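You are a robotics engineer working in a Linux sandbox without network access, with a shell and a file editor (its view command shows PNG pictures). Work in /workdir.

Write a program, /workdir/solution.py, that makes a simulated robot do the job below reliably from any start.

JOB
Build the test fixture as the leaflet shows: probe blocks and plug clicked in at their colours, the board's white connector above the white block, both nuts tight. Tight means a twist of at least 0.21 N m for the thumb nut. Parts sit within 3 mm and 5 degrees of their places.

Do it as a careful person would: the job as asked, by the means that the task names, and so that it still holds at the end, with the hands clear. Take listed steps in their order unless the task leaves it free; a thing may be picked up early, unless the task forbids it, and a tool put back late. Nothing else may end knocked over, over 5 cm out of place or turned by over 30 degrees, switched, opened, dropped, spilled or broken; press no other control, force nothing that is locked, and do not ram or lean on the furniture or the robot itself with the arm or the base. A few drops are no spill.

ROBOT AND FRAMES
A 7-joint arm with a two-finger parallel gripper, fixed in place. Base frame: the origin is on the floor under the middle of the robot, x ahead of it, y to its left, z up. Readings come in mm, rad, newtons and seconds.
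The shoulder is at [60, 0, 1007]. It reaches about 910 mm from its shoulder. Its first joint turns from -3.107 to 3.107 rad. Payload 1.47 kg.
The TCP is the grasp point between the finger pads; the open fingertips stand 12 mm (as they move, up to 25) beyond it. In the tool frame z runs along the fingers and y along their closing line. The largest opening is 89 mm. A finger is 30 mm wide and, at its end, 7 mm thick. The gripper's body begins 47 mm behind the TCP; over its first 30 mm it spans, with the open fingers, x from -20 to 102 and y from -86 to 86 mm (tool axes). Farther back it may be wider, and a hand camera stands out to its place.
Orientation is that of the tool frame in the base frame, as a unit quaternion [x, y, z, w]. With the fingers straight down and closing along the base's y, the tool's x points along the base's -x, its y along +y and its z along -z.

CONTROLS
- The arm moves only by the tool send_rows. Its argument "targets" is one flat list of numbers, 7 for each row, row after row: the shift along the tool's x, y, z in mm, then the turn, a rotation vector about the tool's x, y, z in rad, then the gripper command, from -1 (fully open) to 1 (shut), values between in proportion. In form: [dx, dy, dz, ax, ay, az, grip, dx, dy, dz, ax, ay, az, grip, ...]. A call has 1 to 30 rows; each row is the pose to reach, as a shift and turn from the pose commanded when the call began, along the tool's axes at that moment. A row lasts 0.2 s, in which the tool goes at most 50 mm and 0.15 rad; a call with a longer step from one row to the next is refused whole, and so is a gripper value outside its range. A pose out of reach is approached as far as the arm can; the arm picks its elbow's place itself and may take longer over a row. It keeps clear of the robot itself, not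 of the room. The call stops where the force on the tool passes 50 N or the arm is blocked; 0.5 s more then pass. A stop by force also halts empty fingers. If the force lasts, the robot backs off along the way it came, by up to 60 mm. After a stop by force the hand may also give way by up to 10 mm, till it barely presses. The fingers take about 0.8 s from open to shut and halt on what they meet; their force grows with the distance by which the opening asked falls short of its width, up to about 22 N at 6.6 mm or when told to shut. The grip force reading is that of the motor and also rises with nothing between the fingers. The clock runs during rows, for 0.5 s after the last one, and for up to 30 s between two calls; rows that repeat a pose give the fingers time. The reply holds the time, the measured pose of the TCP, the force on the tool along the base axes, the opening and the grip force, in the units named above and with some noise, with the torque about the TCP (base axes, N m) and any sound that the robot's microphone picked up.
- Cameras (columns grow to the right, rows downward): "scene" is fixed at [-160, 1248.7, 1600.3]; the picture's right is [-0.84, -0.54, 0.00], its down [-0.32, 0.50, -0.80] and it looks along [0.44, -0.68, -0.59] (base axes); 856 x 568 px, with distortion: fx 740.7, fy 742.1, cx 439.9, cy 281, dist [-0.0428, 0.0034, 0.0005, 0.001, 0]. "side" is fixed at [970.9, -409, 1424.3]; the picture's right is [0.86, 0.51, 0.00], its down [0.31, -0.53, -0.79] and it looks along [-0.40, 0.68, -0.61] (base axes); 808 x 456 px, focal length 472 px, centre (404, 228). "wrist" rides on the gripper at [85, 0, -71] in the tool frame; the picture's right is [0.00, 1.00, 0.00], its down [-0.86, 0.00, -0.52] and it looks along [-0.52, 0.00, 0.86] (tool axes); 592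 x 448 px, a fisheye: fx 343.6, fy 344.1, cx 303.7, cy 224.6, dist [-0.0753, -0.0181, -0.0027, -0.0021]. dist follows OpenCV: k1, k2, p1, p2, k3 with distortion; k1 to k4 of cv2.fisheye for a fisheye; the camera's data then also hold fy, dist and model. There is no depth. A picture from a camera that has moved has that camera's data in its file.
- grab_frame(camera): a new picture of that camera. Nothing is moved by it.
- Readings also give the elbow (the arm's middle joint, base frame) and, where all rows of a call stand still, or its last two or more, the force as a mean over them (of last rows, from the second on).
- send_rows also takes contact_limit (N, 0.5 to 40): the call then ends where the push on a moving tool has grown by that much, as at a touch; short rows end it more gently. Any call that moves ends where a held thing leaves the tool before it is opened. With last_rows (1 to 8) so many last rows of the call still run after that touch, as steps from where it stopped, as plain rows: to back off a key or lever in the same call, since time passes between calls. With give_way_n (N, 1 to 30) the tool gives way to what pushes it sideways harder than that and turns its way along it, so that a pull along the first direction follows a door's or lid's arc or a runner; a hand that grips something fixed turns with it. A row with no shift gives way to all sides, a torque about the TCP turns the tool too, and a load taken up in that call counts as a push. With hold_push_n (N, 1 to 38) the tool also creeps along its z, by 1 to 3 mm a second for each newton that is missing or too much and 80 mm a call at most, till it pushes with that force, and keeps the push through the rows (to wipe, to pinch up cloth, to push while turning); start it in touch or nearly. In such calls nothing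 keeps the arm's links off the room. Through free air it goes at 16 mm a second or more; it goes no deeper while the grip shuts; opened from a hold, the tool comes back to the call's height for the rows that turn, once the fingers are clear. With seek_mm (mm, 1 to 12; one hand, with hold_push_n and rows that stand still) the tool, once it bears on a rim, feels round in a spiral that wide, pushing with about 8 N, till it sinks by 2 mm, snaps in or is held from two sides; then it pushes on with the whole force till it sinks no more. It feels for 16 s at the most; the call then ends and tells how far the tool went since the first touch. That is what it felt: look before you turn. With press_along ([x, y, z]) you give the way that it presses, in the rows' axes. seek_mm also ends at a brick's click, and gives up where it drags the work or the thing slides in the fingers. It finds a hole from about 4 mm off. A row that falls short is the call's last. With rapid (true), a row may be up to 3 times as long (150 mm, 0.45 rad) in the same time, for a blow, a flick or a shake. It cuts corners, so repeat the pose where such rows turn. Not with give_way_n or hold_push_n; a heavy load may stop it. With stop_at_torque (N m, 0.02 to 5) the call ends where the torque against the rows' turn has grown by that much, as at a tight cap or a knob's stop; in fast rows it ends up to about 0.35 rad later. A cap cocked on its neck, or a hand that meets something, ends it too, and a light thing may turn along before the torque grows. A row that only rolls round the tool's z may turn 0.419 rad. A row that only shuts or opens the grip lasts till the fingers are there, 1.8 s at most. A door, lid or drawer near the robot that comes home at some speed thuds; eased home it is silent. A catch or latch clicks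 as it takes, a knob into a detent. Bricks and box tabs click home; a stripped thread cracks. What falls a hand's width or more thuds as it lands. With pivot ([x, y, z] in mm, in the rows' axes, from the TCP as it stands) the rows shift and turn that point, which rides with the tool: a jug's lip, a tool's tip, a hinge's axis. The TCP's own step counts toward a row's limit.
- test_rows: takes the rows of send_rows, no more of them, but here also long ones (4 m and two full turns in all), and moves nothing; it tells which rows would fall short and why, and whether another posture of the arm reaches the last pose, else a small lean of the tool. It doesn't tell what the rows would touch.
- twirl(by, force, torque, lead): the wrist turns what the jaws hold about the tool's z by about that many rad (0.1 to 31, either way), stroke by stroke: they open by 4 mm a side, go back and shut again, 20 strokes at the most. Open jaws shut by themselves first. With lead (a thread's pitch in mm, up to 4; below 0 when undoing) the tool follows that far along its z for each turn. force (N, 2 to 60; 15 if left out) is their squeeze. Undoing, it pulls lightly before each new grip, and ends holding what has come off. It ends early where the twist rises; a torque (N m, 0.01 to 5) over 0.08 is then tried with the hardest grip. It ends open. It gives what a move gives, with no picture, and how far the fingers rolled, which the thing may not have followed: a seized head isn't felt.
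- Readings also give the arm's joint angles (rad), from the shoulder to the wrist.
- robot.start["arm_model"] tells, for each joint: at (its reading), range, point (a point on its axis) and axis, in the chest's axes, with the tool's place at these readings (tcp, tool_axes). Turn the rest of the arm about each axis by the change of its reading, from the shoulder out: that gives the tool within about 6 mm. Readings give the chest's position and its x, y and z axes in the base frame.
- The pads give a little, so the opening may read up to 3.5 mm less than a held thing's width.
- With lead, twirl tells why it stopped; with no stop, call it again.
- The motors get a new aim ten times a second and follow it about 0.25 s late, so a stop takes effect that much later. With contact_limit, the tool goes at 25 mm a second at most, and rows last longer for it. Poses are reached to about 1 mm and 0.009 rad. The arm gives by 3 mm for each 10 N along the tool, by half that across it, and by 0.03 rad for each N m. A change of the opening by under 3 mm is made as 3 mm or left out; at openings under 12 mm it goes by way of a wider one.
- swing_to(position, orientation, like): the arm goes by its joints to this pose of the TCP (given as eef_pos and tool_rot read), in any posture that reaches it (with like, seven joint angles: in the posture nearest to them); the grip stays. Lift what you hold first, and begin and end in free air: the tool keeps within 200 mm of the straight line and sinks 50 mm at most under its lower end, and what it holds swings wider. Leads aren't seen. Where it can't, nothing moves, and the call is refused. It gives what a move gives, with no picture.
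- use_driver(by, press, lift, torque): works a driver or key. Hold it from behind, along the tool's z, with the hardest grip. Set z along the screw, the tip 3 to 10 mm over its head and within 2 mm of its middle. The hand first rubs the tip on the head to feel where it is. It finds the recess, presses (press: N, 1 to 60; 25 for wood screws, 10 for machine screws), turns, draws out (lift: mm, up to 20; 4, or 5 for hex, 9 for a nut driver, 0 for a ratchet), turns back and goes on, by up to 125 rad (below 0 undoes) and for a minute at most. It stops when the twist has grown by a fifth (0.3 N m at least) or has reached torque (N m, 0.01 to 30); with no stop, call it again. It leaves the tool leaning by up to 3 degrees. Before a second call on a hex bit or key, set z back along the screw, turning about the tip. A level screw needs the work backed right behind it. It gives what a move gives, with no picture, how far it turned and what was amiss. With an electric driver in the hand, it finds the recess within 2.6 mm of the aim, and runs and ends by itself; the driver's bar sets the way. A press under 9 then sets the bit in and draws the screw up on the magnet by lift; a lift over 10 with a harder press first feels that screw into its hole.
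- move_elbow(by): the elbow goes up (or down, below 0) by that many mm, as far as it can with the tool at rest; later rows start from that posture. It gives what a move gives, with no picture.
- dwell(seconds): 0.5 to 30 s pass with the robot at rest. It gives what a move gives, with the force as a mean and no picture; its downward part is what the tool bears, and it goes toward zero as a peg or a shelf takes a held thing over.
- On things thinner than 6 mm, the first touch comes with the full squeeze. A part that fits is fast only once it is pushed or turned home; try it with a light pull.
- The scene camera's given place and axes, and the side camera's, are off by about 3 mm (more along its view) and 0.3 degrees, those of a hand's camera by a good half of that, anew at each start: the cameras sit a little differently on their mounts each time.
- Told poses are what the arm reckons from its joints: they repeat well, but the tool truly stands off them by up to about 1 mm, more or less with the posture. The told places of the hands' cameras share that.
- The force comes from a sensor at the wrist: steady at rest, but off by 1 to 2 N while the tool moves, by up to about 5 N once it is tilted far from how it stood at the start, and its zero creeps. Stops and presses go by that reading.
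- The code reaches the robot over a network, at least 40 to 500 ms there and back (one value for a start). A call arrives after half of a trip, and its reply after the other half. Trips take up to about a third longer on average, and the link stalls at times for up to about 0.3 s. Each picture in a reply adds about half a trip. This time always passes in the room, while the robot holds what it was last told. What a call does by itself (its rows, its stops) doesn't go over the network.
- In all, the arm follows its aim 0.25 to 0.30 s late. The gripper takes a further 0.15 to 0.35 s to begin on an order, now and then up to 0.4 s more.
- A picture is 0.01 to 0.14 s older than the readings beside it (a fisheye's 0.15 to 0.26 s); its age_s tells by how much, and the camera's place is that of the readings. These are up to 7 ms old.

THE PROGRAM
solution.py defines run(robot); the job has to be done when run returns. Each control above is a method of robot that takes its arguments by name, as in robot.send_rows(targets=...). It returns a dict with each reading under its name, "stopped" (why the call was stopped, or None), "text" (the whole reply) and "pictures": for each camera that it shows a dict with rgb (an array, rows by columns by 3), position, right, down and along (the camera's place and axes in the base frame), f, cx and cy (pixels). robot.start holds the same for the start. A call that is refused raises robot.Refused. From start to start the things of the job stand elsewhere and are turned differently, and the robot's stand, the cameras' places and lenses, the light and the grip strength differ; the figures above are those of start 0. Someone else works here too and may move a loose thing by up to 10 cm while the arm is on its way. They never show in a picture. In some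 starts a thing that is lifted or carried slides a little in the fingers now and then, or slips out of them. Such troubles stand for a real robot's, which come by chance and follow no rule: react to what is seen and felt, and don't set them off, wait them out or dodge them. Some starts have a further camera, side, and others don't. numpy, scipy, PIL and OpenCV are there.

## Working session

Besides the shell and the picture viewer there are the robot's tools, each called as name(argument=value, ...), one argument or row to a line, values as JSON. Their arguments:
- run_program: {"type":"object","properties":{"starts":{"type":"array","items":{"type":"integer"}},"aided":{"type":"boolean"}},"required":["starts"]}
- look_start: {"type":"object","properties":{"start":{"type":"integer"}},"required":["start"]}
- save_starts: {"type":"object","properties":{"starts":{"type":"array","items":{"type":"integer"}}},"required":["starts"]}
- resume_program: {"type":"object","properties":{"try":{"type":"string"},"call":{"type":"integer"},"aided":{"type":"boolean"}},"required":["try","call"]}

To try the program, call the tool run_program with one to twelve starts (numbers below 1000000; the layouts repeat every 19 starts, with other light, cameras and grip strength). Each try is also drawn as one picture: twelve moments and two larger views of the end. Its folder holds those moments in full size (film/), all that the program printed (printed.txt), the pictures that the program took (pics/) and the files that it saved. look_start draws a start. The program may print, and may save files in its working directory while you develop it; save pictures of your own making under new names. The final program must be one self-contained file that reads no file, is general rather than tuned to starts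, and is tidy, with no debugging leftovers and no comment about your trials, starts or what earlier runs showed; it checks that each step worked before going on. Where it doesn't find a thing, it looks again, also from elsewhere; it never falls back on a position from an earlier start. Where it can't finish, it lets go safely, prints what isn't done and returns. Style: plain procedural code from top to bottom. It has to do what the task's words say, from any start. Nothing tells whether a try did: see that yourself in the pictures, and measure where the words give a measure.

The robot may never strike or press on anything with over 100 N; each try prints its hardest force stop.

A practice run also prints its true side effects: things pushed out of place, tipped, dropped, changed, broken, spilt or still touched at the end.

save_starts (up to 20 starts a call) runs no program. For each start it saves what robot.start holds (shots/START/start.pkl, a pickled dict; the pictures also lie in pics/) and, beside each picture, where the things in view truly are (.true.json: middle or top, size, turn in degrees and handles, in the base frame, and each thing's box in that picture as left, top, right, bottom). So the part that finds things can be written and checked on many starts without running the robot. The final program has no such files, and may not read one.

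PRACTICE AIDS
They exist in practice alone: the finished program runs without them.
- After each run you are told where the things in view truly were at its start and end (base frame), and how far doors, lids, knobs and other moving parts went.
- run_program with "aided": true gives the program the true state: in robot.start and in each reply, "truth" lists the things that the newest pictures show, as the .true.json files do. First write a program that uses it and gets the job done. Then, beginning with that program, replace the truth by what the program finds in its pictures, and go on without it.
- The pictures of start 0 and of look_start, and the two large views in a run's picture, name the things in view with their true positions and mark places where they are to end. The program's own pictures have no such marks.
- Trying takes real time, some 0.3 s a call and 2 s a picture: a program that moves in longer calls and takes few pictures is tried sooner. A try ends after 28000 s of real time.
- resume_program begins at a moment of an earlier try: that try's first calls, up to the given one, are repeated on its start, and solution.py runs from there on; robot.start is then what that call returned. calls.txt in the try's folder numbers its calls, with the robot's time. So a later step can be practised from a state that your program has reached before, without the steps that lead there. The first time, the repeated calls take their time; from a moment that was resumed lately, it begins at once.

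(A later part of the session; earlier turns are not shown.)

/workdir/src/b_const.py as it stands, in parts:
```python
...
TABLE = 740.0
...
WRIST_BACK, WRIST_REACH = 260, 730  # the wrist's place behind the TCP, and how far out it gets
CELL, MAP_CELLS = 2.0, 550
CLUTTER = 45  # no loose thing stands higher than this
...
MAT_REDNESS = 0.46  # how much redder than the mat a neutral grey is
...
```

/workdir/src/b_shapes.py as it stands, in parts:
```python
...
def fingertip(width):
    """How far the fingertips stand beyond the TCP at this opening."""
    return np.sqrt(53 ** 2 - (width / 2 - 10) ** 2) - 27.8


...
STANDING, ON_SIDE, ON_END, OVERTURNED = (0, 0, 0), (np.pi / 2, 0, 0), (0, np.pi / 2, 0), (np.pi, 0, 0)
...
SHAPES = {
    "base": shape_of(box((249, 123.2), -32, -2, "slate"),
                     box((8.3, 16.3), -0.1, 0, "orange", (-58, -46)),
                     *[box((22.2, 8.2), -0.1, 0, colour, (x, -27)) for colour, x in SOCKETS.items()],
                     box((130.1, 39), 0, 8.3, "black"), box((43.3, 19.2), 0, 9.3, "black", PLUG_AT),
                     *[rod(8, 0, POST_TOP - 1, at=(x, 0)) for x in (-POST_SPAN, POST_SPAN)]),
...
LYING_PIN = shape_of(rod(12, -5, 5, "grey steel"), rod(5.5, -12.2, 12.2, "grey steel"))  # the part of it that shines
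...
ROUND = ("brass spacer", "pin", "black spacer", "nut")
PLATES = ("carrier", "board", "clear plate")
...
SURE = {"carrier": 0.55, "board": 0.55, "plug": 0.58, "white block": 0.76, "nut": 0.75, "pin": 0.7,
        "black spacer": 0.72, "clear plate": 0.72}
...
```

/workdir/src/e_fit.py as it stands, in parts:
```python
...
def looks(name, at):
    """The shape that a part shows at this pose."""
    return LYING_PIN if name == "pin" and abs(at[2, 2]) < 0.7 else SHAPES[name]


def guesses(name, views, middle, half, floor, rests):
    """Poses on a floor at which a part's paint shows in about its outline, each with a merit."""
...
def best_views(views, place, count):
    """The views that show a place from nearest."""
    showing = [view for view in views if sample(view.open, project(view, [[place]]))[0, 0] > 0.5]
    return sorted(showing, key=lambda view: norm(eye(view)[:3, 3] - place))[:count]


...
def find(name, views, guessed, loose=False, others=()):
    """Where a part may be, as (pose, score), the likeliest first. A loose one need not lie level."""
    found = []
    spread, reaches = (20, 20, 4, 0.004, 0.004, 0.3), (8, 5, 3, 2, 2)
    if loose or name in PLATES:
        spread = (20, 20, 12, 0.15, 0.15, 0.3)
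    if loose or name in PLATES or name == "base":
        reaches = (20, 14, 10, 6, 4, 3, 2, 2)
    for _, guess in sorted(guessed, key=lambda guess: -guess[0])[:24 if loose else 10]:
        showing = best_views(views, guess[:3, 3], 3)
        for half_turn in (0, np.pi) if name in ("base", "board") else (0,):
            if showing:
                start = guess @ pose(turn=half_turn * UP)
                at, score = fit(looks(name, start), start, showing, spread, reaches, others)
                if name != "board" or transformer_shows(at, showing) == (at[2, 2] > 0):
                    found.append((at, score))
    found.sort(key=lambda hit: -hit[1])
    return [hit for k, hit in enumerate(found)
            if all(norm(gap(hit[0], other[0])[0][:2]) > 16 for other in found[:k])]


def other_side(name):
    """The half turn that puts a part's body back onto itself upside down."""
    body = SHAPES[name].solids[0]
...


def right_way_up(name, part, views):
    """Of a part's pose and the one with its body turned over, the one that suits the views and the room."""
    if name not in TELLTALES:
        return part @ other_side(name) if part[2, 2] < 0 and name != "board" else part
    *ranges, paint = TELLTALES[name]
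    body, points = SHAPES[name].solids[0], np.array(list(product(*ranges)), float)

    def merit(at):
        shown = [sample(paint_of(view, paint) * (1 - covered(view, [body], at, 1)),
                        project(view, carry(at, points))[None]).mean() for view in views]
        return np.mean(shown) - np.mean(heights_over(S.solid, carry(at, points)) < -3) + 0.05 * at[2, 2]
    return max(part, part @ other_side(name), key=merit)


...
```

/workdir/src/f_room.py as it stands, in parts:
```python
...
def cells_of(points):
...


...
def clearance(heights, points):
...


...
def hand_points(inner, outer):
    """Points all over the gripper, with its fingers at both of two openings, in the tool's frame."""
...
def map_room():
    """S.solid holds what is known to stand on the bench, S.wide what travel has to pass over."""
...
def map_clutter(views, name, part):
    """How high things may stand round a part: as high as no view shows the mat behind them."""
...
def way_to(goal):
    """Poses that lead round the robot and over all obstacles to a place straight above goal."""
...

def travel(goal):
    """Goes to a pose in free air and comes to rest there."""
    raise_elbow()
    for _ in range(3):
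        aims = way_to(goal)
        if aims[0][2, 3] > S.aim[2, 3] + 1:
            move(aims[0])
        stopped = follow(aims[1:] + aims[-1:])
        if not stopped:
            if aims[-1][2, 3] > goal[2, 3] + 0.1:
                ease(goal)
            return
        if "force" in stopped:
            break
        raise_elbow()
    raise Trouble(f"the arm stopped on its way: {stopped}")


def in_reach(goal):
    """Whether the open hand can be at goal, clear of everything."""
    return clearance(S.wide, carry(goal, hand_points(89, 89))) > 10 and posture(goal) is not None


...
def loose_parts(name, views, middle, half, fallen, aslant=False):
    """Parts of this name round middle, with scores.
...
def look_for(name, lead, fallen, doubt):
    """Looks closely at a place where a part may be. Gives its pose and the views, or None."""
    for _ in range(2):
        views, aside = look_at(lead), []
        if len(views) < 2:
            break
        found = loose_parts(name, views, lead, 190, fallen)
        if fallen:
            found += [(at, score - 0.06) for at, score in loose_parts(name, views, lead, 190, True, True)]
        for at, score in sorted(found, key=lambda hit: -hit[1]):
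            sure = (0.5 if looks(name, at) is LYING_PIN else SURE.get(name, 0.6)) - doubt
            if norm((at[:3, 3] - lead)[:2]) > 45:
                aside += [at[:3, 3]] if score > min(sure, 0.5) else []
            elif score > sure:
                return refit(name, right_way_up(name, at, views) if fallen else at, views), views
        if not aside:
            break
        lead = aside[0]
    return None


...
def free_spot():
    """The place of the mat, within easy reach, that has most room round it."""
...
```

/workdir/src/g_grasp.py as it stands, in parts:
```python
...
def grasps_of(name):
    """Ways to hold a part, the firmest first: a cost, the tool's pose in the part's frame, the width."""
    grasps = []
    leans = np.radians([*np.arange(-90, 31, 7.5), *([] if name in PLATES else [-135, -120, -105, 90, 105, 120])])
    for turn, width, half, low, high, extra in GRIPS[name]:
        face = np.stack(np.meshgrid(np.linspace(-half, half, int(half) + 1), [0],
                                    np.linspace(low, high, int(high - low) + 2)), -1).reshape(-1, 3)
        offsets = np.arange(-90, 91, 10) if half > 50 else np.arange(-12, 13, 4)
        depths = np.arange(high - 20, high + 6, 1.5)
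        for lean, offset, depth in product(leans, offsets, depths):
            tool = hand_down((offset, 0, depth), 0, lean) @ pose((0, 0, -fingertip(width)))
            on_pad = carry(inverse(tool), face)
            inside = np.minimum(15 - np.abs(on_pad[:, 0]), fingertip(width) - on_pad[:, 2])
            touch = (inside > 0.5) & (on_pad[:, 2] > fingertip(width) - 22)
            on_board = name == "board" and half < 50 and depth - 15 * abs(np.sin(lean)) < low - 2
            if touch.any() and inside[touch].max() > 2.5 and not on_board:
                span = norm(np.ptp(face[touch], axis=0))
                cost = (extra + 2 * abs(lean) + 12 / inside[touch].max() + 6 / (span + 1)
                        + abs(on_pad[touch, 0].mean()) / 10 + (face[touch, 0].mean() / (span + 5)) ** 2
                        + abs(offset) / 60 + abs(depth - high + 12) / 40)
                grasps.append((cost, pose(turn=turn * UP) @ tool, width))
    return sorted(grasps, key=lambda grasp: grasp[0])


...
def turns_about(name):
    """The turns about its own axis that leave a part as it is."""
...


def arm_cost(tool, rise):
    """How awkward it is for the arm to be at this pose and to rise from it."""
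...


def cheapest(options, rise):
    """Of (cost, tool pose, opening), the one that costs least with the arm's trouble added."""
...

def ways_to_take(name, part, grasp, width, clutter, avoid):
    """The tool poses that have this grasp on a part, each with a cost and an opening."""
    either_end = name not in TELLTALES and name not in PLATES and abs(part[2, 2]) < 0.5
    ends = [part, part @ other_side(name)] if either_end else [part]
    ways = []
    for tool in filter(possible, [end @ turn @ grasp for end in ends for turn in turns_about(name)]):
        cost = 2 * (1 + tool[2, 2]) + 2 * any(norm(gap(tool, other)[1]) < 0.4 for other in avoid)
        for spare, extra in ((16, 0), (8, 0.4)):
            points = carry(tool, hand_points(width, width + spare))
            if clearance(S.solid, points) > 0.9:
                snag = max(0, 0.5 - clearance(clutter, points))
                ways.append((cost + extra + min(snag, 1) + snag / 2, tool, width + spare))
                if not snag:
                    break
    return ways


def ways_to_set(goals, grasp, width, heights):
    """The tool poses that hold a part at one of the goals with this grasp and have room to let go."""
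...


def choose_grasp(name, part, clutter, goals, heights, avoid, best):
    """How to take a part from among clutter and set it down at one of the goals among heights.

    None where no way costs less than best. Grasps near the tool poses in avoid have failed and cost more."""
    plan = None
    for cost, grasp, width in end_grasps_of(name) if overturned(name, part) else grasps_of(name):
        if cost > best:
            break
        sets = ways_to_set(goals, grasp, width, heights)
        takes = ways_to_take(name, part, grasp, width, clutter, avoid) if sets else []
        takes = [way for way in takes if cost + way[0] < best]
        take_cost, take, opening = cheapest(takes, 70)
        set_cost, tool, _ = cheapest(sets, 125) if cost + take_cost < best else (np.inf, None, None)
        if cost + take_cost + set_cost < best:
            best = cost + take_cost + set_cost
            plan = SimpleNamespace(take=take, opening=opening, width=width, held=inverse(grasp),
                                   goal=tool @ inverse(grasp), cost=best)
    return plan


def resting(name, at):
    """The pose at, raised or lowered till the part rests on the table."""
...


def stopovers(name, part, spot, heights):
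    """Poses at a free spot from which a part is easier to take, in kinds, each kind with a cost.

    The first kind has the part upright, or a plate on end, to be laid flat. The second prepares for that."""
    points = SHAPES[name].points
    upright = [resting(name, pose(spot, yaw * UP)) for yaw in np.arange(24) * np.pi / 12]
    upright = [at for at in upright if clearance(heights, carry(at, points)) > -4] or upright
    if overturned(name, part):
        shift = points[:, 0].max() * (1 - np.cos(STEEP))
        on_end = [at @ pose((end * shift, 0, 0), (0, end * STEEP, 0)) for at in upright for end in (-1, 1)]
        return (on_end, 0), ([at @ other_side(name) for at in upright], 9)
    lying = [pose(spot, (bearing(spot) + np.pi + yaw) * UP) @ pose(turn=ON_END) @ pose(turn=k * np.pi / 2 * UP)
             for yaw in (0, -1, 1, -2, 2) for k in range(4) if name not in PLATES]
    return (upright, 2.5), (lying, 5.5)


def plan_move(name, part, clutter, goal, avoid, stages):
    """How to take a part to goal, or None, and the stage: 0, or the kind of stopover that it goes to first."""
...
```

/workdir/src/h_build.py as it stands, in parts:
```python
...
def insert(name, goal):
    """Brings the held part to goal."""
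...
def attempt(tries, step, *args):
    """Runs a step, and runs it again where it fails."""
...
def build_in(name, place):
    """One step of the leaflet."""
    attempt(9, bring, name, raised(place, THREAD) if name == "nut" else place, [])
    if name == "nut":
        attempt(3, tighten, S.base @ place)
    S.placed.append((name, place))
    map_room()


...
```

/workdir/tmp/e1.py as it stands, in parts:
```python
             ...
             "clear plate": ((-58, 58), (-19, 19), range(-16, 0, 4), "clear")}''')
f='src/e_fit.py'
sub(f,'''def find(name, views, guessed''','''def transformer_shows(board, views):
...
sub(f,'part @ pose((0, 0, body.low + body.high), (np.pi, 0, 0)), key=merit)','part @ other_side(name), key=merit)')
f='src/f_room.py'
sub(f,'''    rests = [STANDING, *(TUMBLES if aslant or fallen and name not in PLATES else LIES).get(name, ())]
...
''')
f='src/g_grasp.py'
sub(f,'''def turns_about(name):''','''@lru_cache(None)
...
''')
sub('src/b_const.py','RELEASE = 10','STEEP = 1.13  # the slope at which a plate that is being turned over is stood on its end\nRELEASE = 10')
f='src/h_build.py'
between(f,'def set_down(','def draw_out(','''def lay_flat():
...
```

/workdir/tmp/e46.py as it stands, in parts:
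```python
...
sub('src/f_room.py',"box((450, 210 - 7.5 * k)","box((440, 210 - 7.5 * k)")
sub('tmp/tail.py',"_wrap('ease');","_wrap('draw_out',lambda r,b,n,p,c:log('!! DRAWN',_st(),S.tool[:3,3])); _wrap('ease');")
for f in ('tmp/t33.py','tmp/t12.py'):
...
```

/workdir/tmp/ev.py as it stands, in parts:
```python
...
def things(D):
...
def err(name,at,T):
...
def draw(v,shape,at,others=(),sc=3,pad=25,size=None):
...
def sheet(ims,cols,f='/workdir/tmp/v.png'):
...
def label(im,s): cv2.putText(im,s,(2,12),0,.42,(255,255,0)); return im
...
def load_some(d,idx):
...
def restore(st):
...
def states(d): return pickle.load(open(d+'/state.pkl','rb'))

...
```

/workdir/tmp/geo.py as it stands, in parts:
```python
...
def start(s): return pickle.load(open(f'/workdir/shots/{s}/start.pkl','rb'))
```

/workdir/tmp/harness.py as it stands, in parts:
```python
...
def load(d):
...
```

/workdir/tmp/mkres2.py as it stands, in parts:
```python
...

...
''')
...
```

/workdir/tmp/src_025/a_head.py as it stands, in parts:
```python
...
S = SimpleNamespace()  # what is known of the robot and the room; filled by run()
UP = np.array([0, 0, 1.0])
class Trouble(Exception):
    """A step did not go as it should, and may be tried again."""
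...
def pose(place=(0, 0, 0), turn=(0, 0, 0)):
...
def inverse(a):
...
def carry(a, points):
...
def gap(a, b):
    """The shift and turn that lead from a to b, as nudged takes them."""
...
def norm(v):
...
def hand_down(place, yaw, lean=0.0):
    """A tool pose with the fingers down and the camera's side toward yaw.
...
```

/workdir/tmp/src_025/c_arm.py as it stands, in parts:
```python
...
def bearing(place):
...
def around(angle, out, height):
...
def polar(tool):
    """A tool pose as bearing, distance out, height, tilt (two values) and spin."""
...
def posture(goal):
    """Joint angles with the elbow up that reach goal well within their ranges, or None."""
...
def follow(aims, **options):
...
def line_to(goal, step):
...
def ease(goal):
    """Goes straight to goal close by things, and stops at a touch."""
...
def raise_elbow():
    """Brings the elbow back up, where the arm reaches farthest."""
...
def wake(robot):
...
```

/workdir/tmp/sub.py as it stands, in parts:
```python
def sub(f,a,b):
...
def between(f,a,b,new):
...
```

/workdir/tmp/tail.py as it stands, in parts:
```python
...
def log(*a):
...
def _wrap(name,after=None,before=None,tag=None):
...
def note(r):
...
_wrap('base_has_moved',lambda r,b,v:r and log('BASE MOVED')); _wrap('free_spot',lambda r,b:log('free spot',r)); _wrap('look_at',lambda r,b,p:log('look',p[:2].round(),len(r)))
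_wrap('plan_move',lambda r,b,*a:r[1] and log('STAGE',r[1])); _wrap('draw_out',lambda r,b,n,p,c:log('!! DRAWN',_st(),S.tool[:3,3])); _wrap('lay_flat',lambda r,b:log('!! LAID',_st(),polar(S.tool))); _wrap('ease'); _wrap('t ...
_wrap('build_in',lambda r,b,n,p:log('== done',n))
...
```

View /workdir/runs/029_start140/film.png

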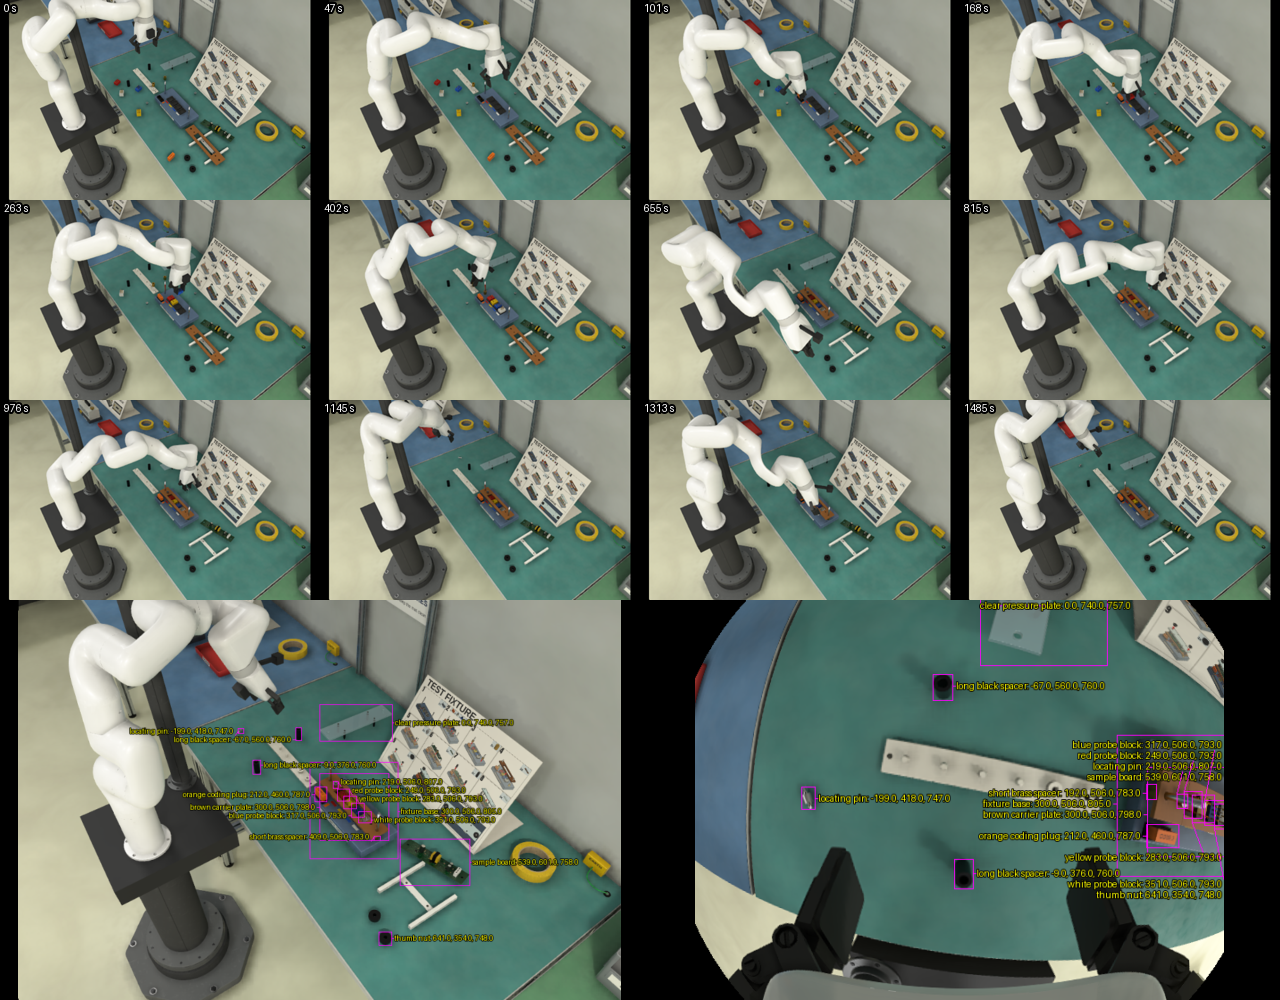

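```bash
cd /workdir; python - <<'EOF'
import pickle,numpy as np,glob
np.set_printoptions(suppress=True,precision=2,linewidth=200)
for d in sorted(glob.glob('runs/02[0-9]_*')):
    try: M=pickle.load(open(d+'/meta.pkl','rb'))
    except Exception: continue
    Q=np.array([m['r']['joint angles'] for m in M][1:])
    bad=(np.abs(Q[:,2])>1.2)
    print(d[5:],len(Q),'|q3|>1.2:',bad.sum(),'min q2',Q[:,1].min().round(2),'max|q3|',np.abs(Q[:,2]).max().round(2),end=' | ')
    if bad.sum()>0: print([M[k+1]['call'] for k in np.flatnonzero(bad)][:6],end='')
    print()
for m in pickle.load(open('runs/029_start140/meta.pkl','rb')):
    if 780<m['call']<850: print(m['call'],m['tag'],m['r']['eef_pos'],m['r']['joint angles'])
EOF
grep -n move_elbow runs/029_start140/calls.txt | cut -d: -f2 | tr '\n' ';'
```

```text
021_start81 18 |q3|>1.2: 1 min q2 -0.8 max|q3| 1.36 | [61]
021_start87 15 |q3|>1.2: 0 min q2 -0.73 max|q3| 0.56 | 
021_start88 14 |q3|>1.2: 0 min q2 -0.74 max|q3| 0.71 | 
021_start90 17 |q3|>1.2: 0 min q2 -0.78 max|q3| 0.65 | 
021_start91 15 |q3|>1.2: 0 min q2 -0.73 max|q3| 0.6 | 
021_start92 14 |q3|>1.2: 0 min q2 -0.73 max|q3| 0.39 | 
021_start93 17 |q3|>1.2: 0 min q2 -0.78 max|q3| 0.52 | 
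021_start94 17 |q3|>1.2: 0 min q2 -0.8 max|q3| 0.66 | 
022_start81 758 |q3|>1.2: 2 min q2 -0.98 max|q3| 2.4 | [61, 143]
022_start87 119 |q3|>1.2: 61 min q2 -1.16 max|q3| 2.92 | [387, 391, 400, 410, 426, 430]
022_start88 433 |q3|>1.2: 0 min q2 -0.86 max|q3| 0.8 | 
022_start90 211 |q3|>1.2: 0 min q2 -0.82 max|q3| 0.72 | 
022_start91 247 |q3|>1.2: 0 min q2 -0.99 max|q3| 0.91 | 
022_start92 270 |q3|>1.2: 0 min q2 -0.78 max|q3| 0.85 | 
022_start93 225 |q3|>1.2: 1 min q2 -0.78 max|q3| 1.32 | [515]
022_start94 138 |q3|>1.2: 6 min q2 -0.81 max|q3| 2.58 | [310, 314, 323, 333, 349, 353]
023_start106 96 |q3|>1.2: 1 min q2 -0.77 max|q3| 1.3 | [189]
023_start107 97 |q3|>1.2: 0 min q2 -0.84 max|q3| 0.7 | 
023_start109 51 |q3|>1.2: 1 min q2 -0.75 max|q3| 1.23 | [52]
023_start110 243 |q3|>1.2: 0 min q2 -0.78 max|q3| 0.84 | 
023_start111 99 |q3|>1.2: 0 min q2 -0.73 max|q3| 0.77 | 
023_start112 125 |q3|>1.2: 1 min q2 -0.81 max|q3| 1.25 | [145]
023_start113 94 |q3|>1.2: 0 min q2 -0.84 max|q3| 0.87 | 
023_start97 91 |q3|>1.2: 0 min q2 -0.77 max|q3| 0.88 | 
023_start98 99 |q3|>1.2: 0 min q2 -0.88 max|q3| 0.95 | 
023_start99 90 |q3|>1.2: 0 min q2 -0.78 max|q3| 1.03 | 
024_start110 52 |q3|>1.2: 0 min q2 -0.75 max|q3| 0.77 | 
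026_start129 38 |q3|>1.2: 0 min q2 -0.73 max|q3| 0.62 | 
027_start97 133 |q3|>1.2: 0 min q2 -0.76 max|q3| 0.79 | 
028_start97 34 |q3|>1.2: 0 min q2 -0.74 max|q3| 0.55 | 
029_start133 111 |q3|>1.2: 0 min q2 -0.74 max|q3| 0.73 | 
029_start134 93 |q3|>1.2: 0 min q2 -0.82 max|q3| 0.6 | 
029_start135 106 |q3|>1.2: 0 min q2 -0.75 max|q3| 0.73 | 
029_start136 93 |q3|>1.2: 0 min q2 -0.89 max|q3| 0.92 | 
029_start138 95 |q3|>1.2: 0 min q2 -0.81 max|q3| 0.85 | 
029_start139 97 |q3|>1.2: 0 min q2 -0.82 max|q3| 0.77 | 
029_start140 213 |q3|>1.2: 37 min q2 -0.97 max|q3| 2.79 | [809, 813, 814, 818, 822, 826]
029_start141 94 |q3|>1.2: 0 min q2 -0.93 max|q3| 0.96 | 
029_start142 94 |q3|>1.2: 0 min q2 -0.76 max|q3| 0.75 | 
029_start148 63 |q3|>1.2: 0 min q2 -0.74 max|q3| 0.69 | 
781 survey [530.7, 395.6, 1044.6] [0.569, 0.093, 0.133, 1.925, -0.019, 0.578, 0.01]
784 survey [637.0, 210.5, 1044.7] [0.375, 0.091, -0.026, 1.925, 0.007, 0.579, -0.005]
792 hover pin [-187.0, 572.1, 813.2] [1.742, 0.709, 0.307, 1.515, -0.243, 0.956, 1.22]
809 look pin [-219.6, 346.8, 924.1] [0.283, 0.522, 2.012, 2.482, -0.873, 0.705, 0.771]
813 look pin [-126.1, 405.0, 923.5] [0.113, 0.67, 1.918, 2.473, -0.937, 0.747, 0.531]
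814 survey [-126.1, 405.0, 923.5] [0.113, 0.67, 1.918, 2.473, -0.937, 0.747, 0.531]
818 survey [325.4, 264.5, 1047.1] [-1.677, 0.843, 2.609, 2.552, -0.599, 0.958, 0.466]
822 survey [157.1, 360.8, 1047.8] [-1.389, 0.771, 2.779, 2.573, -0.396, 0.876, 0.307]
826 survey [-36.4, 360.8, 1048.2] [-0.855, 0.775, 2.773, 2.571, -0.407, 0.88, 0.321]
830 survey [-46.8, 604.3, 1045.0] [-0.726, -0.11, 2.45, 1.934, 0.126, 0.572, -0.086]
834 survey [167.1, 604.9, 1045.1] [-0.925, -0.131, 2.288, 1.932, 0.187, 0.576, -0.127]
838 survey [367.6, 532.4, 1044.0] [-1.133, -0.164, 2.133, 1.927, 0.271, 0.585, -0.19]
842 survey [531.4, 394.8, 1043.6] [-1.405, -0.192, 2.046, 1.923, 0.321, 0.593, -0.218]
846 survey [638.2, 210.3, 1042.7] [-1.656, -0.246, 1.927, 1.918, 0.421, 0.609, -0.281]
14 18.1 s move_elbow;18 22.4 s move_elbow;43 64.0 s move_elbow;77 125.4 s move_elbow;79 127.2 s move_elbow;81 129.0 s move_elbow;82 129.9 s move_elbow;86 134.4 s move_elbow;104 157.8 s move_elbow;204 308.6 s move_elbow;347 523.5 s move_elbow;351 529.3 s move_elbow;386 576.7 s move_elbow;426 631.1 s move_elbow;430 635.6 s move_elbow;446 670.9 s move_elbow;473 707.3 s move_elbow;518 784.7 s move_elbow;538 827.7 s move_elbow;577 888.4 s move_elbow;647 1001.7 s move_elbow;652 1011.3 s move_elbow;662 1024.5 s move_elbow;666 1028.9 s move_elbow;670 1033.2 s move_elbow;732 1115.6 s move_elbow;736 1122.5 s move_elbow;740 1127.4 s move_elbow;753 1147.6 s move_elbow;758 1157.9 s move_elbow;771 1174.7 s move_elbow;775 1179.1 s move_elbow;805 1231.7 s move_elbow;810 1237.3 s move_elbow;815 1248.2 s move_elbow;819 1254.7 s move_elbow;823 1259.1 s move_elbow;827 1263.5 s move_elbow;831 1267.8 s move_elbow;835 1272.2 s move_elbow;839 1276.8 s move_elbow;843 1281.1 s move_elbow;847 1293.2 s move_elbow;852 1304.1 s move_elbow;857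 1311.7 s move_elbow;861 1316.2 s move_elbow;863 1321.3 s move_elbow;867 1325.8 s move_elbow;872 1336.6 s move_elbow;876 1343.1 s move_elbow;880 1347.5 s move_elbow;884 1351.9 s move_elbow;888 1356.2 s move_elbow;892 1360.5 s move_elbow;896 1365.0 s move_elbow;900 1370.0 s move_elbow;904 1382.5 s move_elbow;906 1389.2 s move_elbow;908 1391.0 s move_elbow;910 1392.8 s move_elbow;911 1393.7 s move_elbow;915 1399.4 s move_elbow;919 1403.3 s move_elbow;921 1408.3 s move_elbow;925 1412.7 s move_elbow;930 1423.8 s move_elbow;934 1430.4 s move_elbow;938 1434.8 s move_elbow;942 1439.2 s move_elbow;946 1443.5 s move_elbow;950 1447.8 s move_elbow;954 1452.2 s move_elbow;958 1456.6 s move_elbow;962 1469.8 s move_elbow;
```

```bash
cd /workdir; cat > tmp/t43.py <<'EOF'
exec(open('/workdir/tmp/ev.py').read())
from geo import start
wake(SimpleNamespace(start=start(0)))
for h in(250,300,350):
    for r in(380,420,460,500): print(h,r,posture(hand_down(around(0.5,r,TABLE+h),0.5)))
EOF
python tmp/t43.py; grep -n "^81[0-9] " runs/029_start140/calls.txt | tr '\n' ';'
```

```text
250 380 [ 0.5  -0.32  0.    2.3  -0.    1.16  0.  ]
250 420 [ 0.5  -0.18  0.    2.17 -0.    1.15  0.  ]
250 460 [ 0.5  -0.05  0.    2.03 -0.    1.16  0.  ]
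250 500 [ 0.5   0.09  0.    1.87 -0.    1.18  0.  ]
300 380 [ 0.5  -0.34  0.    2.17 -0.    1.31 -0.  ]
300 420 [ 0.5  -0.2   0.    2.04 -0.    1.3   0.  ]
300 460 [ 0.5  -0.07  0.    1.9  -0.    1.3   0.  ]
300 500 [ 0.5   0.07  0.    1.75 -0.    1.32  0.  ]
350 380 [ 0.5  -0.33  0.    2.02 -0.    1.45 -0.  ]
350 420 [ 0.5  -0.2   0.    1.9  -0.    1.44 -0.  ]
350 460 [ 0.5  -0.06  0.    1.76 -0.    1.45 -0.  ]
350 500 [ 0.5   0.08  0.    1.6  -0.    1.47 -0.  ]
810:810 1237.3 s move_elbow;811:811 1238.9 s send_rows;812:812 1240.0 s send_rows;813:813 1240.1 s grab_frame;814:814 1246.4 s grab_frame;815:815 1248.2 s move_elbow;816:816 1252.0 s send_rows;817:817 1253.1 s send_rows;818:818 1253.2 s grab_frame;819:819 1254.7 s move_elbow;
```

```bash
cd /workdir; cat > tmp/e2.py <<'EOF'
import sys; sys.path.insert(0,'/workdir/tmp')
from sub import *
f='src/f_room.py'
between(f,'def travel(goal):','def in_reach(','''def fly_over(goal):
    """Goes to a place straight above goal, clear of everything. Returns why the arm stopped, or None."""
    aims = way_to(goal)
    stopped = follow(line_to(aims[0], 35)) if aims[0][2, 3] > S.aim[2, 3] + 1 else None
    return stopped or follow(aims[1:] + aims[-1:])


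def unwind():
    """Swings the arm back into its usual posture, at a place where that hardly moves the hand."""
    heading = bearing(S.aim[:3, 3])
    goal = hand_down(around(heading, *UPPER_ARM_UPRIGHT), heading)
    fly_over(goal)
    if S.tool[2, 3] > TABLE + 180:
        try:
            note(S.robot.swing_to(position=goal[:3, 3].tolist(), like=posture(goal).tolist(),
                                  orientation=Rotation.from_matrix(goal[:3, :3]).as_quat().tolist()))
            S.aim = S.tool
        except S.robot.Refused:
            pass


def travel(goal):
    """Goes to a pose in free air and comes to rest there."""
    for last in (False, False, True):
        raise_elbow()
        if last or abs(S.joints[2]) > 1.5:
            unwind()
        stopped = fly_over(goal)
        if not stopped:
            return ease(goal) if S.aim[2, 3] > goal[2, 3] + 0.1 else None
        if "force" in stopped:
            break
    raise Trouble(f"the arm stopped on its way: {stopped}")


''')
sub('src/b_const.py','CELL, MAP_CELLS','UPPER_ARM_UPRIGHT = (480, TABLE + 300)  # the TCP\'s distance out and height\nCELL, MAP_CELLS')
f='src/g_grasp.py'
sub(f,'''        offsets = np.arange(-90, 91, 10) if half > 50 else np.arange(-12, 13, 4)
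        depths = np.arange(high - 20, high + 6, 1.5)
        for lean, offset, depth in product(leans, offsets, depths):
''','''        offsets = range(-90, 91, 10) if half > 50 else range(-12, 13, 4)
        places = list(product(leans, offsets))
        if name in ROUND:  # on a lying part, these bring the fingertips just short of the table
            places += [(lean, side * (15 * abs(np.cos(lean)) + 1.3 - width / 2)) for lean in leans for side in (-1, 1)]
        for (lean, offset), depth in product(places, np.arange(high - 20, high + 6, 1.5)):
''')
sub(f,'''def ways_to_take(name, part, grasp, width, clutter, avoid):
    """The tool poses that have this grasp on a part, each with a cost and an opening."""''','''def ways_to_take(name, part, grasp, width, clutter, near, avoid):
    """The tool poses that have this grasp on a part, each with a cost and an opening.

    near is the clutter with a margin."""''')
sub(f,'2 * any(norm(gap(tool, other)[1]) < 0.4 for other in avoid)','2 * sum(norm(gap(tool, other)[1]) < 0.4 for other in avoid)')
sub(f,'''                snag = max(0, 0.5 - clearance(clutter, points))
                ways.append((cost + extra + min(snag, 1) + snag / 2, tool, width + spare))
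                if not snag:
''','''                snag, tight = max(0, 0.5 - clearance(clutter, points)), clearance(near, points) < 0
                ways.append((cost + extra + 0.8 * tight + min(snag, 1) + snag / 2, tool, width + spare))
                if not snag and not tight:
''')
sub(f,'''    plan = None
    for cost, grasp''','''    plan, near = None, cv2.dilate(clutter, np.ones((5, 5), np.uint8))
    for cost, grasp''')
sub(f,'width, clutter, avoid) if sets','width, clutter, near, avoid) if sets')
sub('tmp/tail.py',"_wrap('ease');","_wrap('unwind',lambda r,b:log('!! UNWOUND',b,S.joints),lambda:S.joints); _wrap('ease');")
EOF
python tmp/e2.py; python tmp/t42.py; cat > tmp/t44.py <<'EOF'
exec(open('/workdir/tmp/ev.py').read())
from geo import start
wake(SimpleNamespace(start=start(0))); survey=lambda s:0
d='runs/029_start140'; S.mat_tint=np.array([4.6,-MAT_REDNESS,-0.05]); S.leads={}
S.survey=[x['v'] for x in load_some(d,lambda k,m:m['cam']=='wrist' and m['tag']=='survey' and 412<m['call']<440)]
for st in [s for s in states(d) if s['what']=='located' and s['name']=='pin'][2:]:
    restore(st); map_room(); part=st['part']; name='pin'
    V=[x['v'] for x in load_some(d,[st['pic']-1,st['pic']])]
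    cl=map_clutter(V+best_views(S.survey,part[:3,3],3),name,part); t=time.time()
    p,k=plan_move(name,part,cl,S.base@pose((82,0,35)),[],2)
    print(st['call'],part[:2,3],'leaflet',carry(inverse(S.leaflet),part[:3,3])[:2],'axis',part[:2,2],k,p and (round(p.cost,1),polar(p.take)[3:],polar(p.goal@inverse(p.held))[3:]),round(time.time()-t,1))
EOF
python tmp/t44.py
```

```text
0 4.095521131416828 50
11.13880145428925
412 [220.65 682.86] leaflet [-147.31  -24.16] axis [-0.96  0.29] 0 None 16.4
459 [209.93 677.76] leaflet [-157.81  -29.69] axis [ 0.97 -0.23] 0 None 16.4
504 [219.47 663.42] leaflet [-147.71  -43.63] axis [1.   0.06] 0 None 15.6
551 [228.48 651.97] leaflet [-138.26  -54.72] axis [-1.    0.01] 2 (np.float64(7.5), array([ 0.  , -0.  ,  1.79]), array([ 0.,  0., -0.])) 15.1
598 [219.31 652.75] leaflet [-147.45  -54.3 ] axis [1.   0.02] 2 (np.float64(8.4), array([-0.25, -0.07,  1.84]), array([-0.24,  0.11,  1.14])) 14.6
650 [-193.44  564.39] leaflet [-556.35 -159.02] axis [0.64 0.77] 2 (np.float64(7.0), array([-0.  ,  0.  , -1.11]), array([ 0.,  0., -0.])) 14.7
756 [-193.59  564.43] leaflet [-556.5  -158.98] axis [0.63 0.78] 2 (np.float64(7.0), array([-0.  , -0.  , -1.08]), array([ 0.,  0., -0.])) 15.1
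813 [-199.21  418.39] leaflet [-556.31 -305.12] axis [-0.5   0.87] 1 (np.float64(8.5), array([-0.03, -1.05, -0.03]), array([ 0.48,  0.2 , -1.18])) 14.1
870 [-201.4   424.89] leaflet [-558.75 -298.72] axis [ 0.57 -0.82] 1 (np.float64(8.5), array([ 0.07, -1.05,  0.06]), array([ 0.48,  0.2 , -1.18])) 13.6
928 [-201.74  428.24] leaflet [-559.23 -295.39] axis [ 0.51 -0.86] 1 (np.float64(8.5), array([-0.02, -1.05, -0.02]), array([ 0.48,  0.2 , -1.18])) 13.1
```

```bash
cd /workdir; sed -i 's/cv2.dilate(clutter, np.ones((5, 5), np.uint8))/cv2.dilate(clutter, np.ones((3, 3), np.uint8))/' src/g_grasp.py; python tmp/t42.py; cat > tmp/t45.py <<'EOF'
exec(open('/workdir/tmp/t44.py').read().split('for st in')[0])
st=[s for s in states(d) if s['what']=='located' and s['call']==int(sys.argv[1])][0]
restore(st); map_room(); part=st['part']; name='pin'
V=[x['v'] for x in load_some(d,[st['pic']-1,st['pic']])]
cl=map_clutter(V+best_views(S.survey,part[:3,3],3),name,part)
c=np.round(cells_of(part[:3,3])).astype(int); print((cl[c[1]-10:c[1]+11,c[0]-10:c[0]+11]-TABLE).astype(int))
goals=[S.base@pose((82,0,35))@t for t in turns_about(name)]; ups=[resting(name,a) for a in stopovers(name,part,np.array([-200,426,740.]),S.solid)[0][0]]
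best={}
for cost,g,w in grasps_of(name):
    if cost>12: break
    lean=round(np.degrees(np.arctan2(-g[0,2],-g[2,2])))
    t=ways_to_take(name,part,g,w,cl,cl,[])
    if t and (lean not in best or cost+min(x[0] for x in t)<best[lean][0]):
        s=ways_to_set(goals,g,w,S.solid); u=ways_to_set(ups,g,w,S.solid)
        best[lean]=(cost+min(x[0] for x in t),round(cost,1),carry(g,(0,0,fingertip(w))),'take',round(cheapest(t,70)[0],1),'set',len(s),round(cheapest(s,125)[0],1),'up',len(u),round(cheapest(u,125)[0],1))
for k in sorted(best): print(k,*best[k][1:])
EOF
python tmp/t45.py 650; python tmp/t45.py 412 | tail -12
```

```text
0 3.308006937165436 42
11.138645675730572
[[0 0 0 0 0 0 0 0 0 0 0 0 0 0 0 0 0 0 0 0 0]
 [0 0 0 0 0 0 0 0 0 0 0 0 0 0 0 0 0 0 0 0 0]
 [0 0 0 0 0 0 0 0 0 0 0 0 0 0 0 0 0 0 0 0 0]
 [0 0 0 0 0 0 0 0 0 0 0 0 0 0 0 0 0 0 0 0 0]
 [0 0 0 0 0 0 0 0 0 0 0 0 0 0 0 0 0 0 0 0 0]
 [0 0 0 0 0 0 0 0 0 0 0 0 0 0 0 0 0 0 0 0 0]
 [0 0 0 0 0 0 0 0 0 0 0 0 0 0 0 0 0 0 0 0 0]
 [0 0 0 0 0 0 0 0 0 0 0 0 0 0 0 0 0 0 0 0 0]
 [0 0 0 0 0 0 0 0 0 0 0 0 0 0 0 0 0 0 0 0 0]
 [0 0 0 0 0 0 0 0 0 0 0 0 0 0 0 0 0 0 0 0 0]
 [0 0 0 0 0 0 0 0 0 0 0 0 0 0 0 0 0 0 0 0 0]
 [0 0 0 0 0 0 0 0 0 0 0 0 0 0 0 0 0 0 0 0 0]
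 [0 0 0 0 0 0 0 0 0 0 0 0 0 0 0 0 0 0 0 0 0]
 [0 0 0 0 0 0 0 0 0 0 0 0 0 0 0 0 0 0 0 0 0]
 [0 0 0 0 0 0 0 0 0 0 0 0 0 0 0 0 0 0 0 0 0]
 [0 0 0 0 0 0 0 0 0 0 0 0 0 0 0 0 0 0 0 0 0]
 [0 0 0 0 0 0 0 0 0 0 0 0 0 0 0 0 0 0 0 0 0]
 [0 0 0 0 0 0 0 0 0 0 0 0 0 0 0 0 0 0 0 0 0]
 [0 0 0 0 0 0 0 0 0 0 0 0 0 0 0 0 0 0 0 0 0]
 [0 0 0 0 0 0 0 0 0 0 0 0 0 0 0 0 0 0 0 0 0]
 [0 0 0 0 0 0 0 0 0 0 0 0 0 0 0 0 0 0 0 0 0]]
-135 10.0 [-4.91  0.    7.5 ] take 0.7 set 0 inf up 0 inf
-120 9.0 [-1.8  0.   7.5] take 0.4 set 0 inf up 0 inf
-105 7.7 [1.82 0.   6.  ] take 0.1 set 0 inf up 0 inf
-90 6.1 [5.7 0.  0. ] take 0.1 set 0 inf up 0 inf
-82 6.4 [ 3.74  0.   -1.5 ] take 0.1 set 0 inf up 0 inf
-75 6.4 [ 1.82  0.   -6.  ] take 0.1 set 0 inf up 0 inf
-68 6.4 [ 0.04  0.   -7.5 ] take 0.2 set 0 inf up 0 inf
-60 6.6 [-1.8  0.  -7.5] take 0.3 set 0 inf up 0 inf
-53 6.6 [ -3.43   0.   -10.5 ] take 0.5 set 0 inf up 0 inf
23 5.4 [  8.    0.  -10.5] take 15.3 set 0 inf up 0 inf
30 6.3 [  7.29   0.   -13.5 ] take 5.8 set 0 inf up 0 inf
90 6.1 [-5.7  0.   0. ] take 0.1 set 0 inf up 0 inf
105 7.7 [-1.82  0.    6.  ] take 0.1 set 0 inf up 0 inf
120 9.0 [1.8 0.  7.5] take 0.3 set 0 inf up 0 inf
 [0 0 0 0 0 0 0 0 0 0 0 0 0 0 0 0 0 0 0 0 0]
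 [0 0 0 0 0 0 0 0 0 0 0 0 0 0 0 0 0 0 0 0 0]
 [0 0 0 0 0 0 0 0 0 0 0 0 0 0 0 0 0 0 0 0 0]
 [0 0 0 0 0 0 0 0 0 0 0 0 0 0 0 0 0 0 0 0 0]
 [0 0 0 0 0 0 0 0 0 0 0 0 0 0 0 0 0 0 0 0 0]
 [0 0 0 0 0 0 0 0 0 0 0 0 0 0 0 0 0 0 0 0 0]
 [0 0 0 0 0 0 0 0 0 0 0 0 0 0 0 0 0 0 0 0 0]
 [0 0 0 0 0 0 0 0 0 0 0 0 0 0 0 0 0 0 0 0 0]
 [0 0 0 0 0 0 0 0 0 0 0 0 0 0 0 0 0 0 0 0 0]
 [0 0 0 0 0 0 0 0 0 0 0 0 0 0 0 0 0 0 0 0 0]
 [0 0 0 0 0 0 0 0 0 0 0 0 0 0 0 0 0 0 0 0 0]
 [0 0 0 0 0 0 0 0 0 0 0 0 0 0 0 0 0 0 0 0 0]]
```

```bash
cd /workdir; cat > tmp/t46.py <<'EOF'
exec(open('/workdir/tmp/t44.py').read().split('S.survey=')[0])
ims=[]
for st in [s for s in states(d) if s['what']=='located' and s['name']=='pin'][2:]:
    restore(st); map_room(); part=st['part']
    D=load_some(d,[st['pic']-1,st['pic']]); V=[x['v'] for x in D]; T=things(D)
    f=loose_parts('pin',V,part[:3,3],60,True)
    print(st['call'],'logged',err('pin',part,T)[1],[(err('pin',a,T)[1].round(0).tolist(),round(float(s),2)) for a,s in f[:3]])
    for v in V: ims.append(label(draw(v,LYING_PIN,part,pad=14,size=190),str(st['call'])))
sheet(ims,8)
EOF
python tmp/t46.py
```

```text
412 logged [-0.35  0.86 -0.17] [([-0.0, 1.0, -1.0], 0.72)]
459 logged [-9.07  3.76 -0.15] [([0.0, 0.0, 0.0], 0.71)]
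504 logged [ 0.47  0.42 -0.16] [([0.0, -1.0, 1.0], 0.64)]
551 logged [ 9.48 -1.03 -0.15] [([0.0, -0.0, 0.0], 0.69)]
598 logged [ 0.31 -0.25 -0.14] [([0.0, -0.0, 0.0], 0.7)]
650 logged [ 0.56 -0.61 -0.16] [([0.0, -1.0, -1.0], 0.63)]
756 logged [ 0.41 -0.57 -0.15] [([0.0, -1.0, -1.0], 0.63)]
813 logged [-0.21  0.39 -0.13] [([-0.0, 0.0, 1.0], 0.73)]
870 logged [-2.4   6.89 -0.15] [([-0.0, -0.0, 0.0], 0.73)]
928 logged [-2.74 10.24 -0.16] [([-0.0, -0.0, 0.0], 0.71)]
```

View /workdir/tmp/v.png

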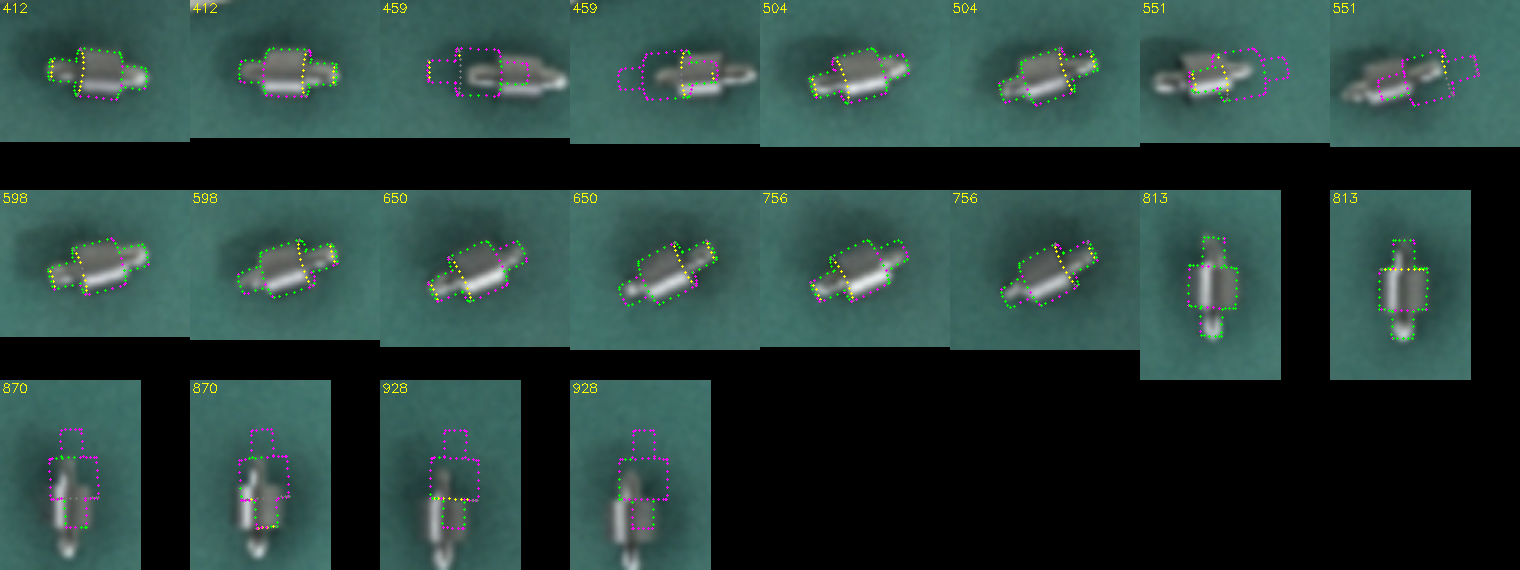

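```bash
cd /workdir; cat > tmp/e3.py <<'EOF'
import sys; sys.path.insert(0,'/workdir/tmp')
from sub import *
sub('src/e_fit.py','return part @ other_side(name) if part[2, 2] < 0 and','return part @ pose(turn=OVERTURNED) if part[2, 2] < 0 and')
f='src/g_grasp.py'
sub(f,'part @ other_side(name)] if either_end','part @ pose(turn=OVERTURNED)] if either_end')
sub(f,'''        places = list(product(leans, offsets))
        if name in ROUND:  # on a lying part, these bring the fingertips just short of the table
            places += [(lean, side * (15 * abs(np.cos(lean)) + 1.3 - width / 2)) for lean in leans for side in (-1, 1)]
''','''        places = list(product(leans, offsets))
        if name in ROUND:  # on a lying part, these bring the fingertips just short of the table
            places += [(lean, np.sign(lean) * (15 * abs(np.cos(lean)) + 1.3 - width / 2)) for lean in leans]
            length = round(np.ptp(SHAPES[name].points[:, 2]))
            by_its_ends = hand_down((1.5 - width / 2) * UP, 0) @ pose((0, 0, -fingertip(length)))
            grasps.append((7, pose(turn=ON_SIDE) @ by_its_ends, length))
''')
sub(f,'''    lying = [pose(spot, (bearing(spot) + np.pi + yaw) * UP) @ pose(turn=ON_END) @ pose(turn=k * np.pi / 2 * UP)
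             for yaw in (0, -1, 1, -2, 2) for k in range(4) if name not in PLATES]
''','''    yaws = bearing(spot) + np.arange(-2, 2.1, 0.5)
    slanting = [hand_down(spot + 25 * UP, yaw, -1.05) for yaw in yaws]
    roomy = [clearance(heights, carry(tool, hand_points(14, 50))) > -3 and arm_cost(tool, 70) < 1 for tool in slanting]
    lying = [pose(spot, (yaw + np.pi) * UP) @ pose(turn=ON_END) @ pose(turn=k * np.pi / 2 * UP)
             for yaw in (yaws[roomy] if any(roomy) else yaws) for k in range(4) if name not in PLATES]
''')
sub('src/h_build.py','attempt(9, bring','attempt(12, bring')
EOF
python tmp/e3.py; sed -i "s/part=st\['part'\]; name='pin'/name='pin'; V=[x['v'] for x in load_some(d,[st['pic']-1,st['pic']])]; part=refit(name,loose_parts(name,V,st['part'][:3,3],60,True)[0][0],V)/" tmp/t44.py; cat >> tmp/t44.py <<'EOF'
spot=free_spot(); H=np.maximum(S.solid,map_clutter(best_views(S.survey,spot,6),name,pose(spot)))
for yaw in bearing(spot)+np.arange(-2,2.1,.5):
    t=hand_down(spot+25*UP,yaw,-1.05); print(round(yaw-bearing(spot),1),clearance(H,carry(t,hand_points(14,50))).round(1),arm_cost(t,70))
EOF
python tmp/t44.py
```

```text
412 [220.66 682.86] leaflet [-147.3   -24.17] axis [-0.96  0.29] 0 None 10.7
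459 [219.17 674.31] leaflet [-148.45  -32.77] axis [-0.97  0.23] 2 (np.float64(8.0), array([-0.  , -0.  ,  3.14]), array([ 0.  , -0.  ,  1.07])) 10.8
504 [219.81 661.77] leaflet [-147.31  -45.27] axis [-0.  0.] 0 (np.float64(2.4), array([-0.  ,  0.  , -0.82]), array([-0.,  0., -1.])) 0.4
551 [219.19 652.98] leaflet [-147.57  -54.07] axis [ 1.   -0.01] 2 (np.float64(7.7), array([ 0.  ,  0.  , -2.92]), array([ 0.  , -0.  ,  1.07])) 10.7
598 [219.31 652.76] leaflet [-147.45  -54.29] axis [1.   0.02] 2 (np.float64(7.7), array([-0.  , -0.  , -2.88]), array([ 0.  , -0.  ,  1.07])) 12.4
650 [-193.38  564.4 ] leaflet [-556.29 -159.  ] axis [0.63 0.78] 2 (np.float64(7.0), array([-0. ,  0. , -1.1]), array([ 0.,  0., -0.])) 12.5
756 [-193.55  564.43] leaflet [-556.46 -158.97] axis [0.62 0.78] 2 (np.float64(7.0), array([-0. , -0. , -1.1]), array([ 0.,  0., -0.])) 12.1
813 [-199.21  418.39] leaflet [-556.31 -305.13] axis [-0.5   0.86] 1 (np.float64(8.5), array([-0.03, -1.05, -0.03]), array([ 0.48,  0.2 , -1.18])) 11.7
870 [-199.26  417.85] leaflet [-556.34 -305.67] axis [-0.56  0.83] 1 (np.float64(8.5), array([ 0.04, -1.05,  0.04]), array([ 0.48,  0.2 , -1.18])) 11.9
928 [-199.21  417.86] leaflet [-556.29 -305.66] axis [-0.54  0.84] 1 (np.float64(8.5), array([ 0.02, -1.05,  0.02]), array([ 0.48,  0.2 , -1.18])) 11.9
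-2.0 -26.6 inf
-1.5 -26.6 0.11717114215521636
-1.0 -15.1 0.12264138977443906
-0.5 -0.5 0.13428460126071085
0.0 -0.5 1.2183197213498589e-05
0.5 -0.5 0.13425706212831734
1.0 -11.7 0.12261663074709835
1.5 -0.5 0.11714999444356525
2.0 -0.5 inf
```

```bash
cd /workdir; cat > tmp/t47.py <<'EOF'
exec(open('/workdir/tmp/t44.py').read().split('S.survey=')[0])
for d in sorted(glob.glob('runs/029_*')+glob.glob('runs/022_*')):
  for st in [s for s in states(d) if s['what']=='located' and s['name']=='pin'][:6]:
    restore(st); map_room(); part=st['part']
    D=load_some(d,[st['pic']-1,st['pic']]); V=[x['v'] for x in D]; T=things(D); t=err('pin',part,T)[0]
    if t is None: continue
    sc=[max([s for a,s in find('pin',V,guesses('pin',V,np.array(t['centre']),16,TABLE,[r])) if (abs(a[2,2])>.7)==(r==STANDING)]+[0]) for r in(STANDING,ON_END)]
    print(f"{t['tilt']:.0f}:{sc[0]:.2f}/{sc[1]:.2f}",end='  ')
EOF
python tmp/t47.py; grep -n "^39[3-9] " runs/029_start140/calls.txt | tr '\n' ';'
```

```text
0:0.90/0.37  90:0.46/0.66  0:0.95/0.37  0:0.96/0.37  0:0.90/0.38  90:0.38/0.63  90:0.44/0.70  90:0.41/0.69  90:0.47/0.70  90:0.39/0.66  0:0.92/0.40  0:0.88/0.41  90:0.56/0.68  180:0.97/0.43  0:0.94/0.42  0:0.94/0.38  0:0.90/0.34  90:0.40/0.59  0:0.96/0.44  0:0.88/0.44  0:0.94/0.45  0:0.95/0.45  0:0.89/0.37  0:0.93/0.37  0:0.94/0.36  0:0.95/0.41  0:0.94/0.41  0:0.90/0.47  0:0.98/0.40  0:0.96/0.33  0:0.90/0.39  0:0.93/0.41  90:0.63/0.73  90:0.60/0.70  90:0.62/0.63  90:0.59/0.69  0:0.98/0.41  0:0.96/0.40  0:0.93/0.33  0:0.87/0.42  393:393 586.0 s grab_frame;394:394 586.9 s send_rows;395:395 591.2 s send_rows;396:396 592.2 s send_rows;397:397 592.4 s grab_frame;398:398 593.9 s send_rows;399:399 595.0 s send_rows;
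```

```bash
cd /workdir; python - <<'EOF'
import sys; sys.path.insert(0,'tmp')
from sub import *
sub('src/e_fit.py','''                    found.append((at, score))
''','''                    found.append((at, score + 0.2 * (looks(name, start) is LYING_PIN)))  # its outline is faint
''')
sub('src/f_room.py','''        for at, score in sorted(found, key=lambda hit: -hit[1]):
            sure = (0.5 if looks(name, at) is LYING_PIN else SURE.get(name, 0.6)) - doubt
''','''        sure = SURE.get(name, 0.6) - doubt
        for at, score in sorted(found, key=lambda hit: -hit[1]):
''')
EOF
python tmp/mkres2.py 9 11
```

```text
1639 lines
```

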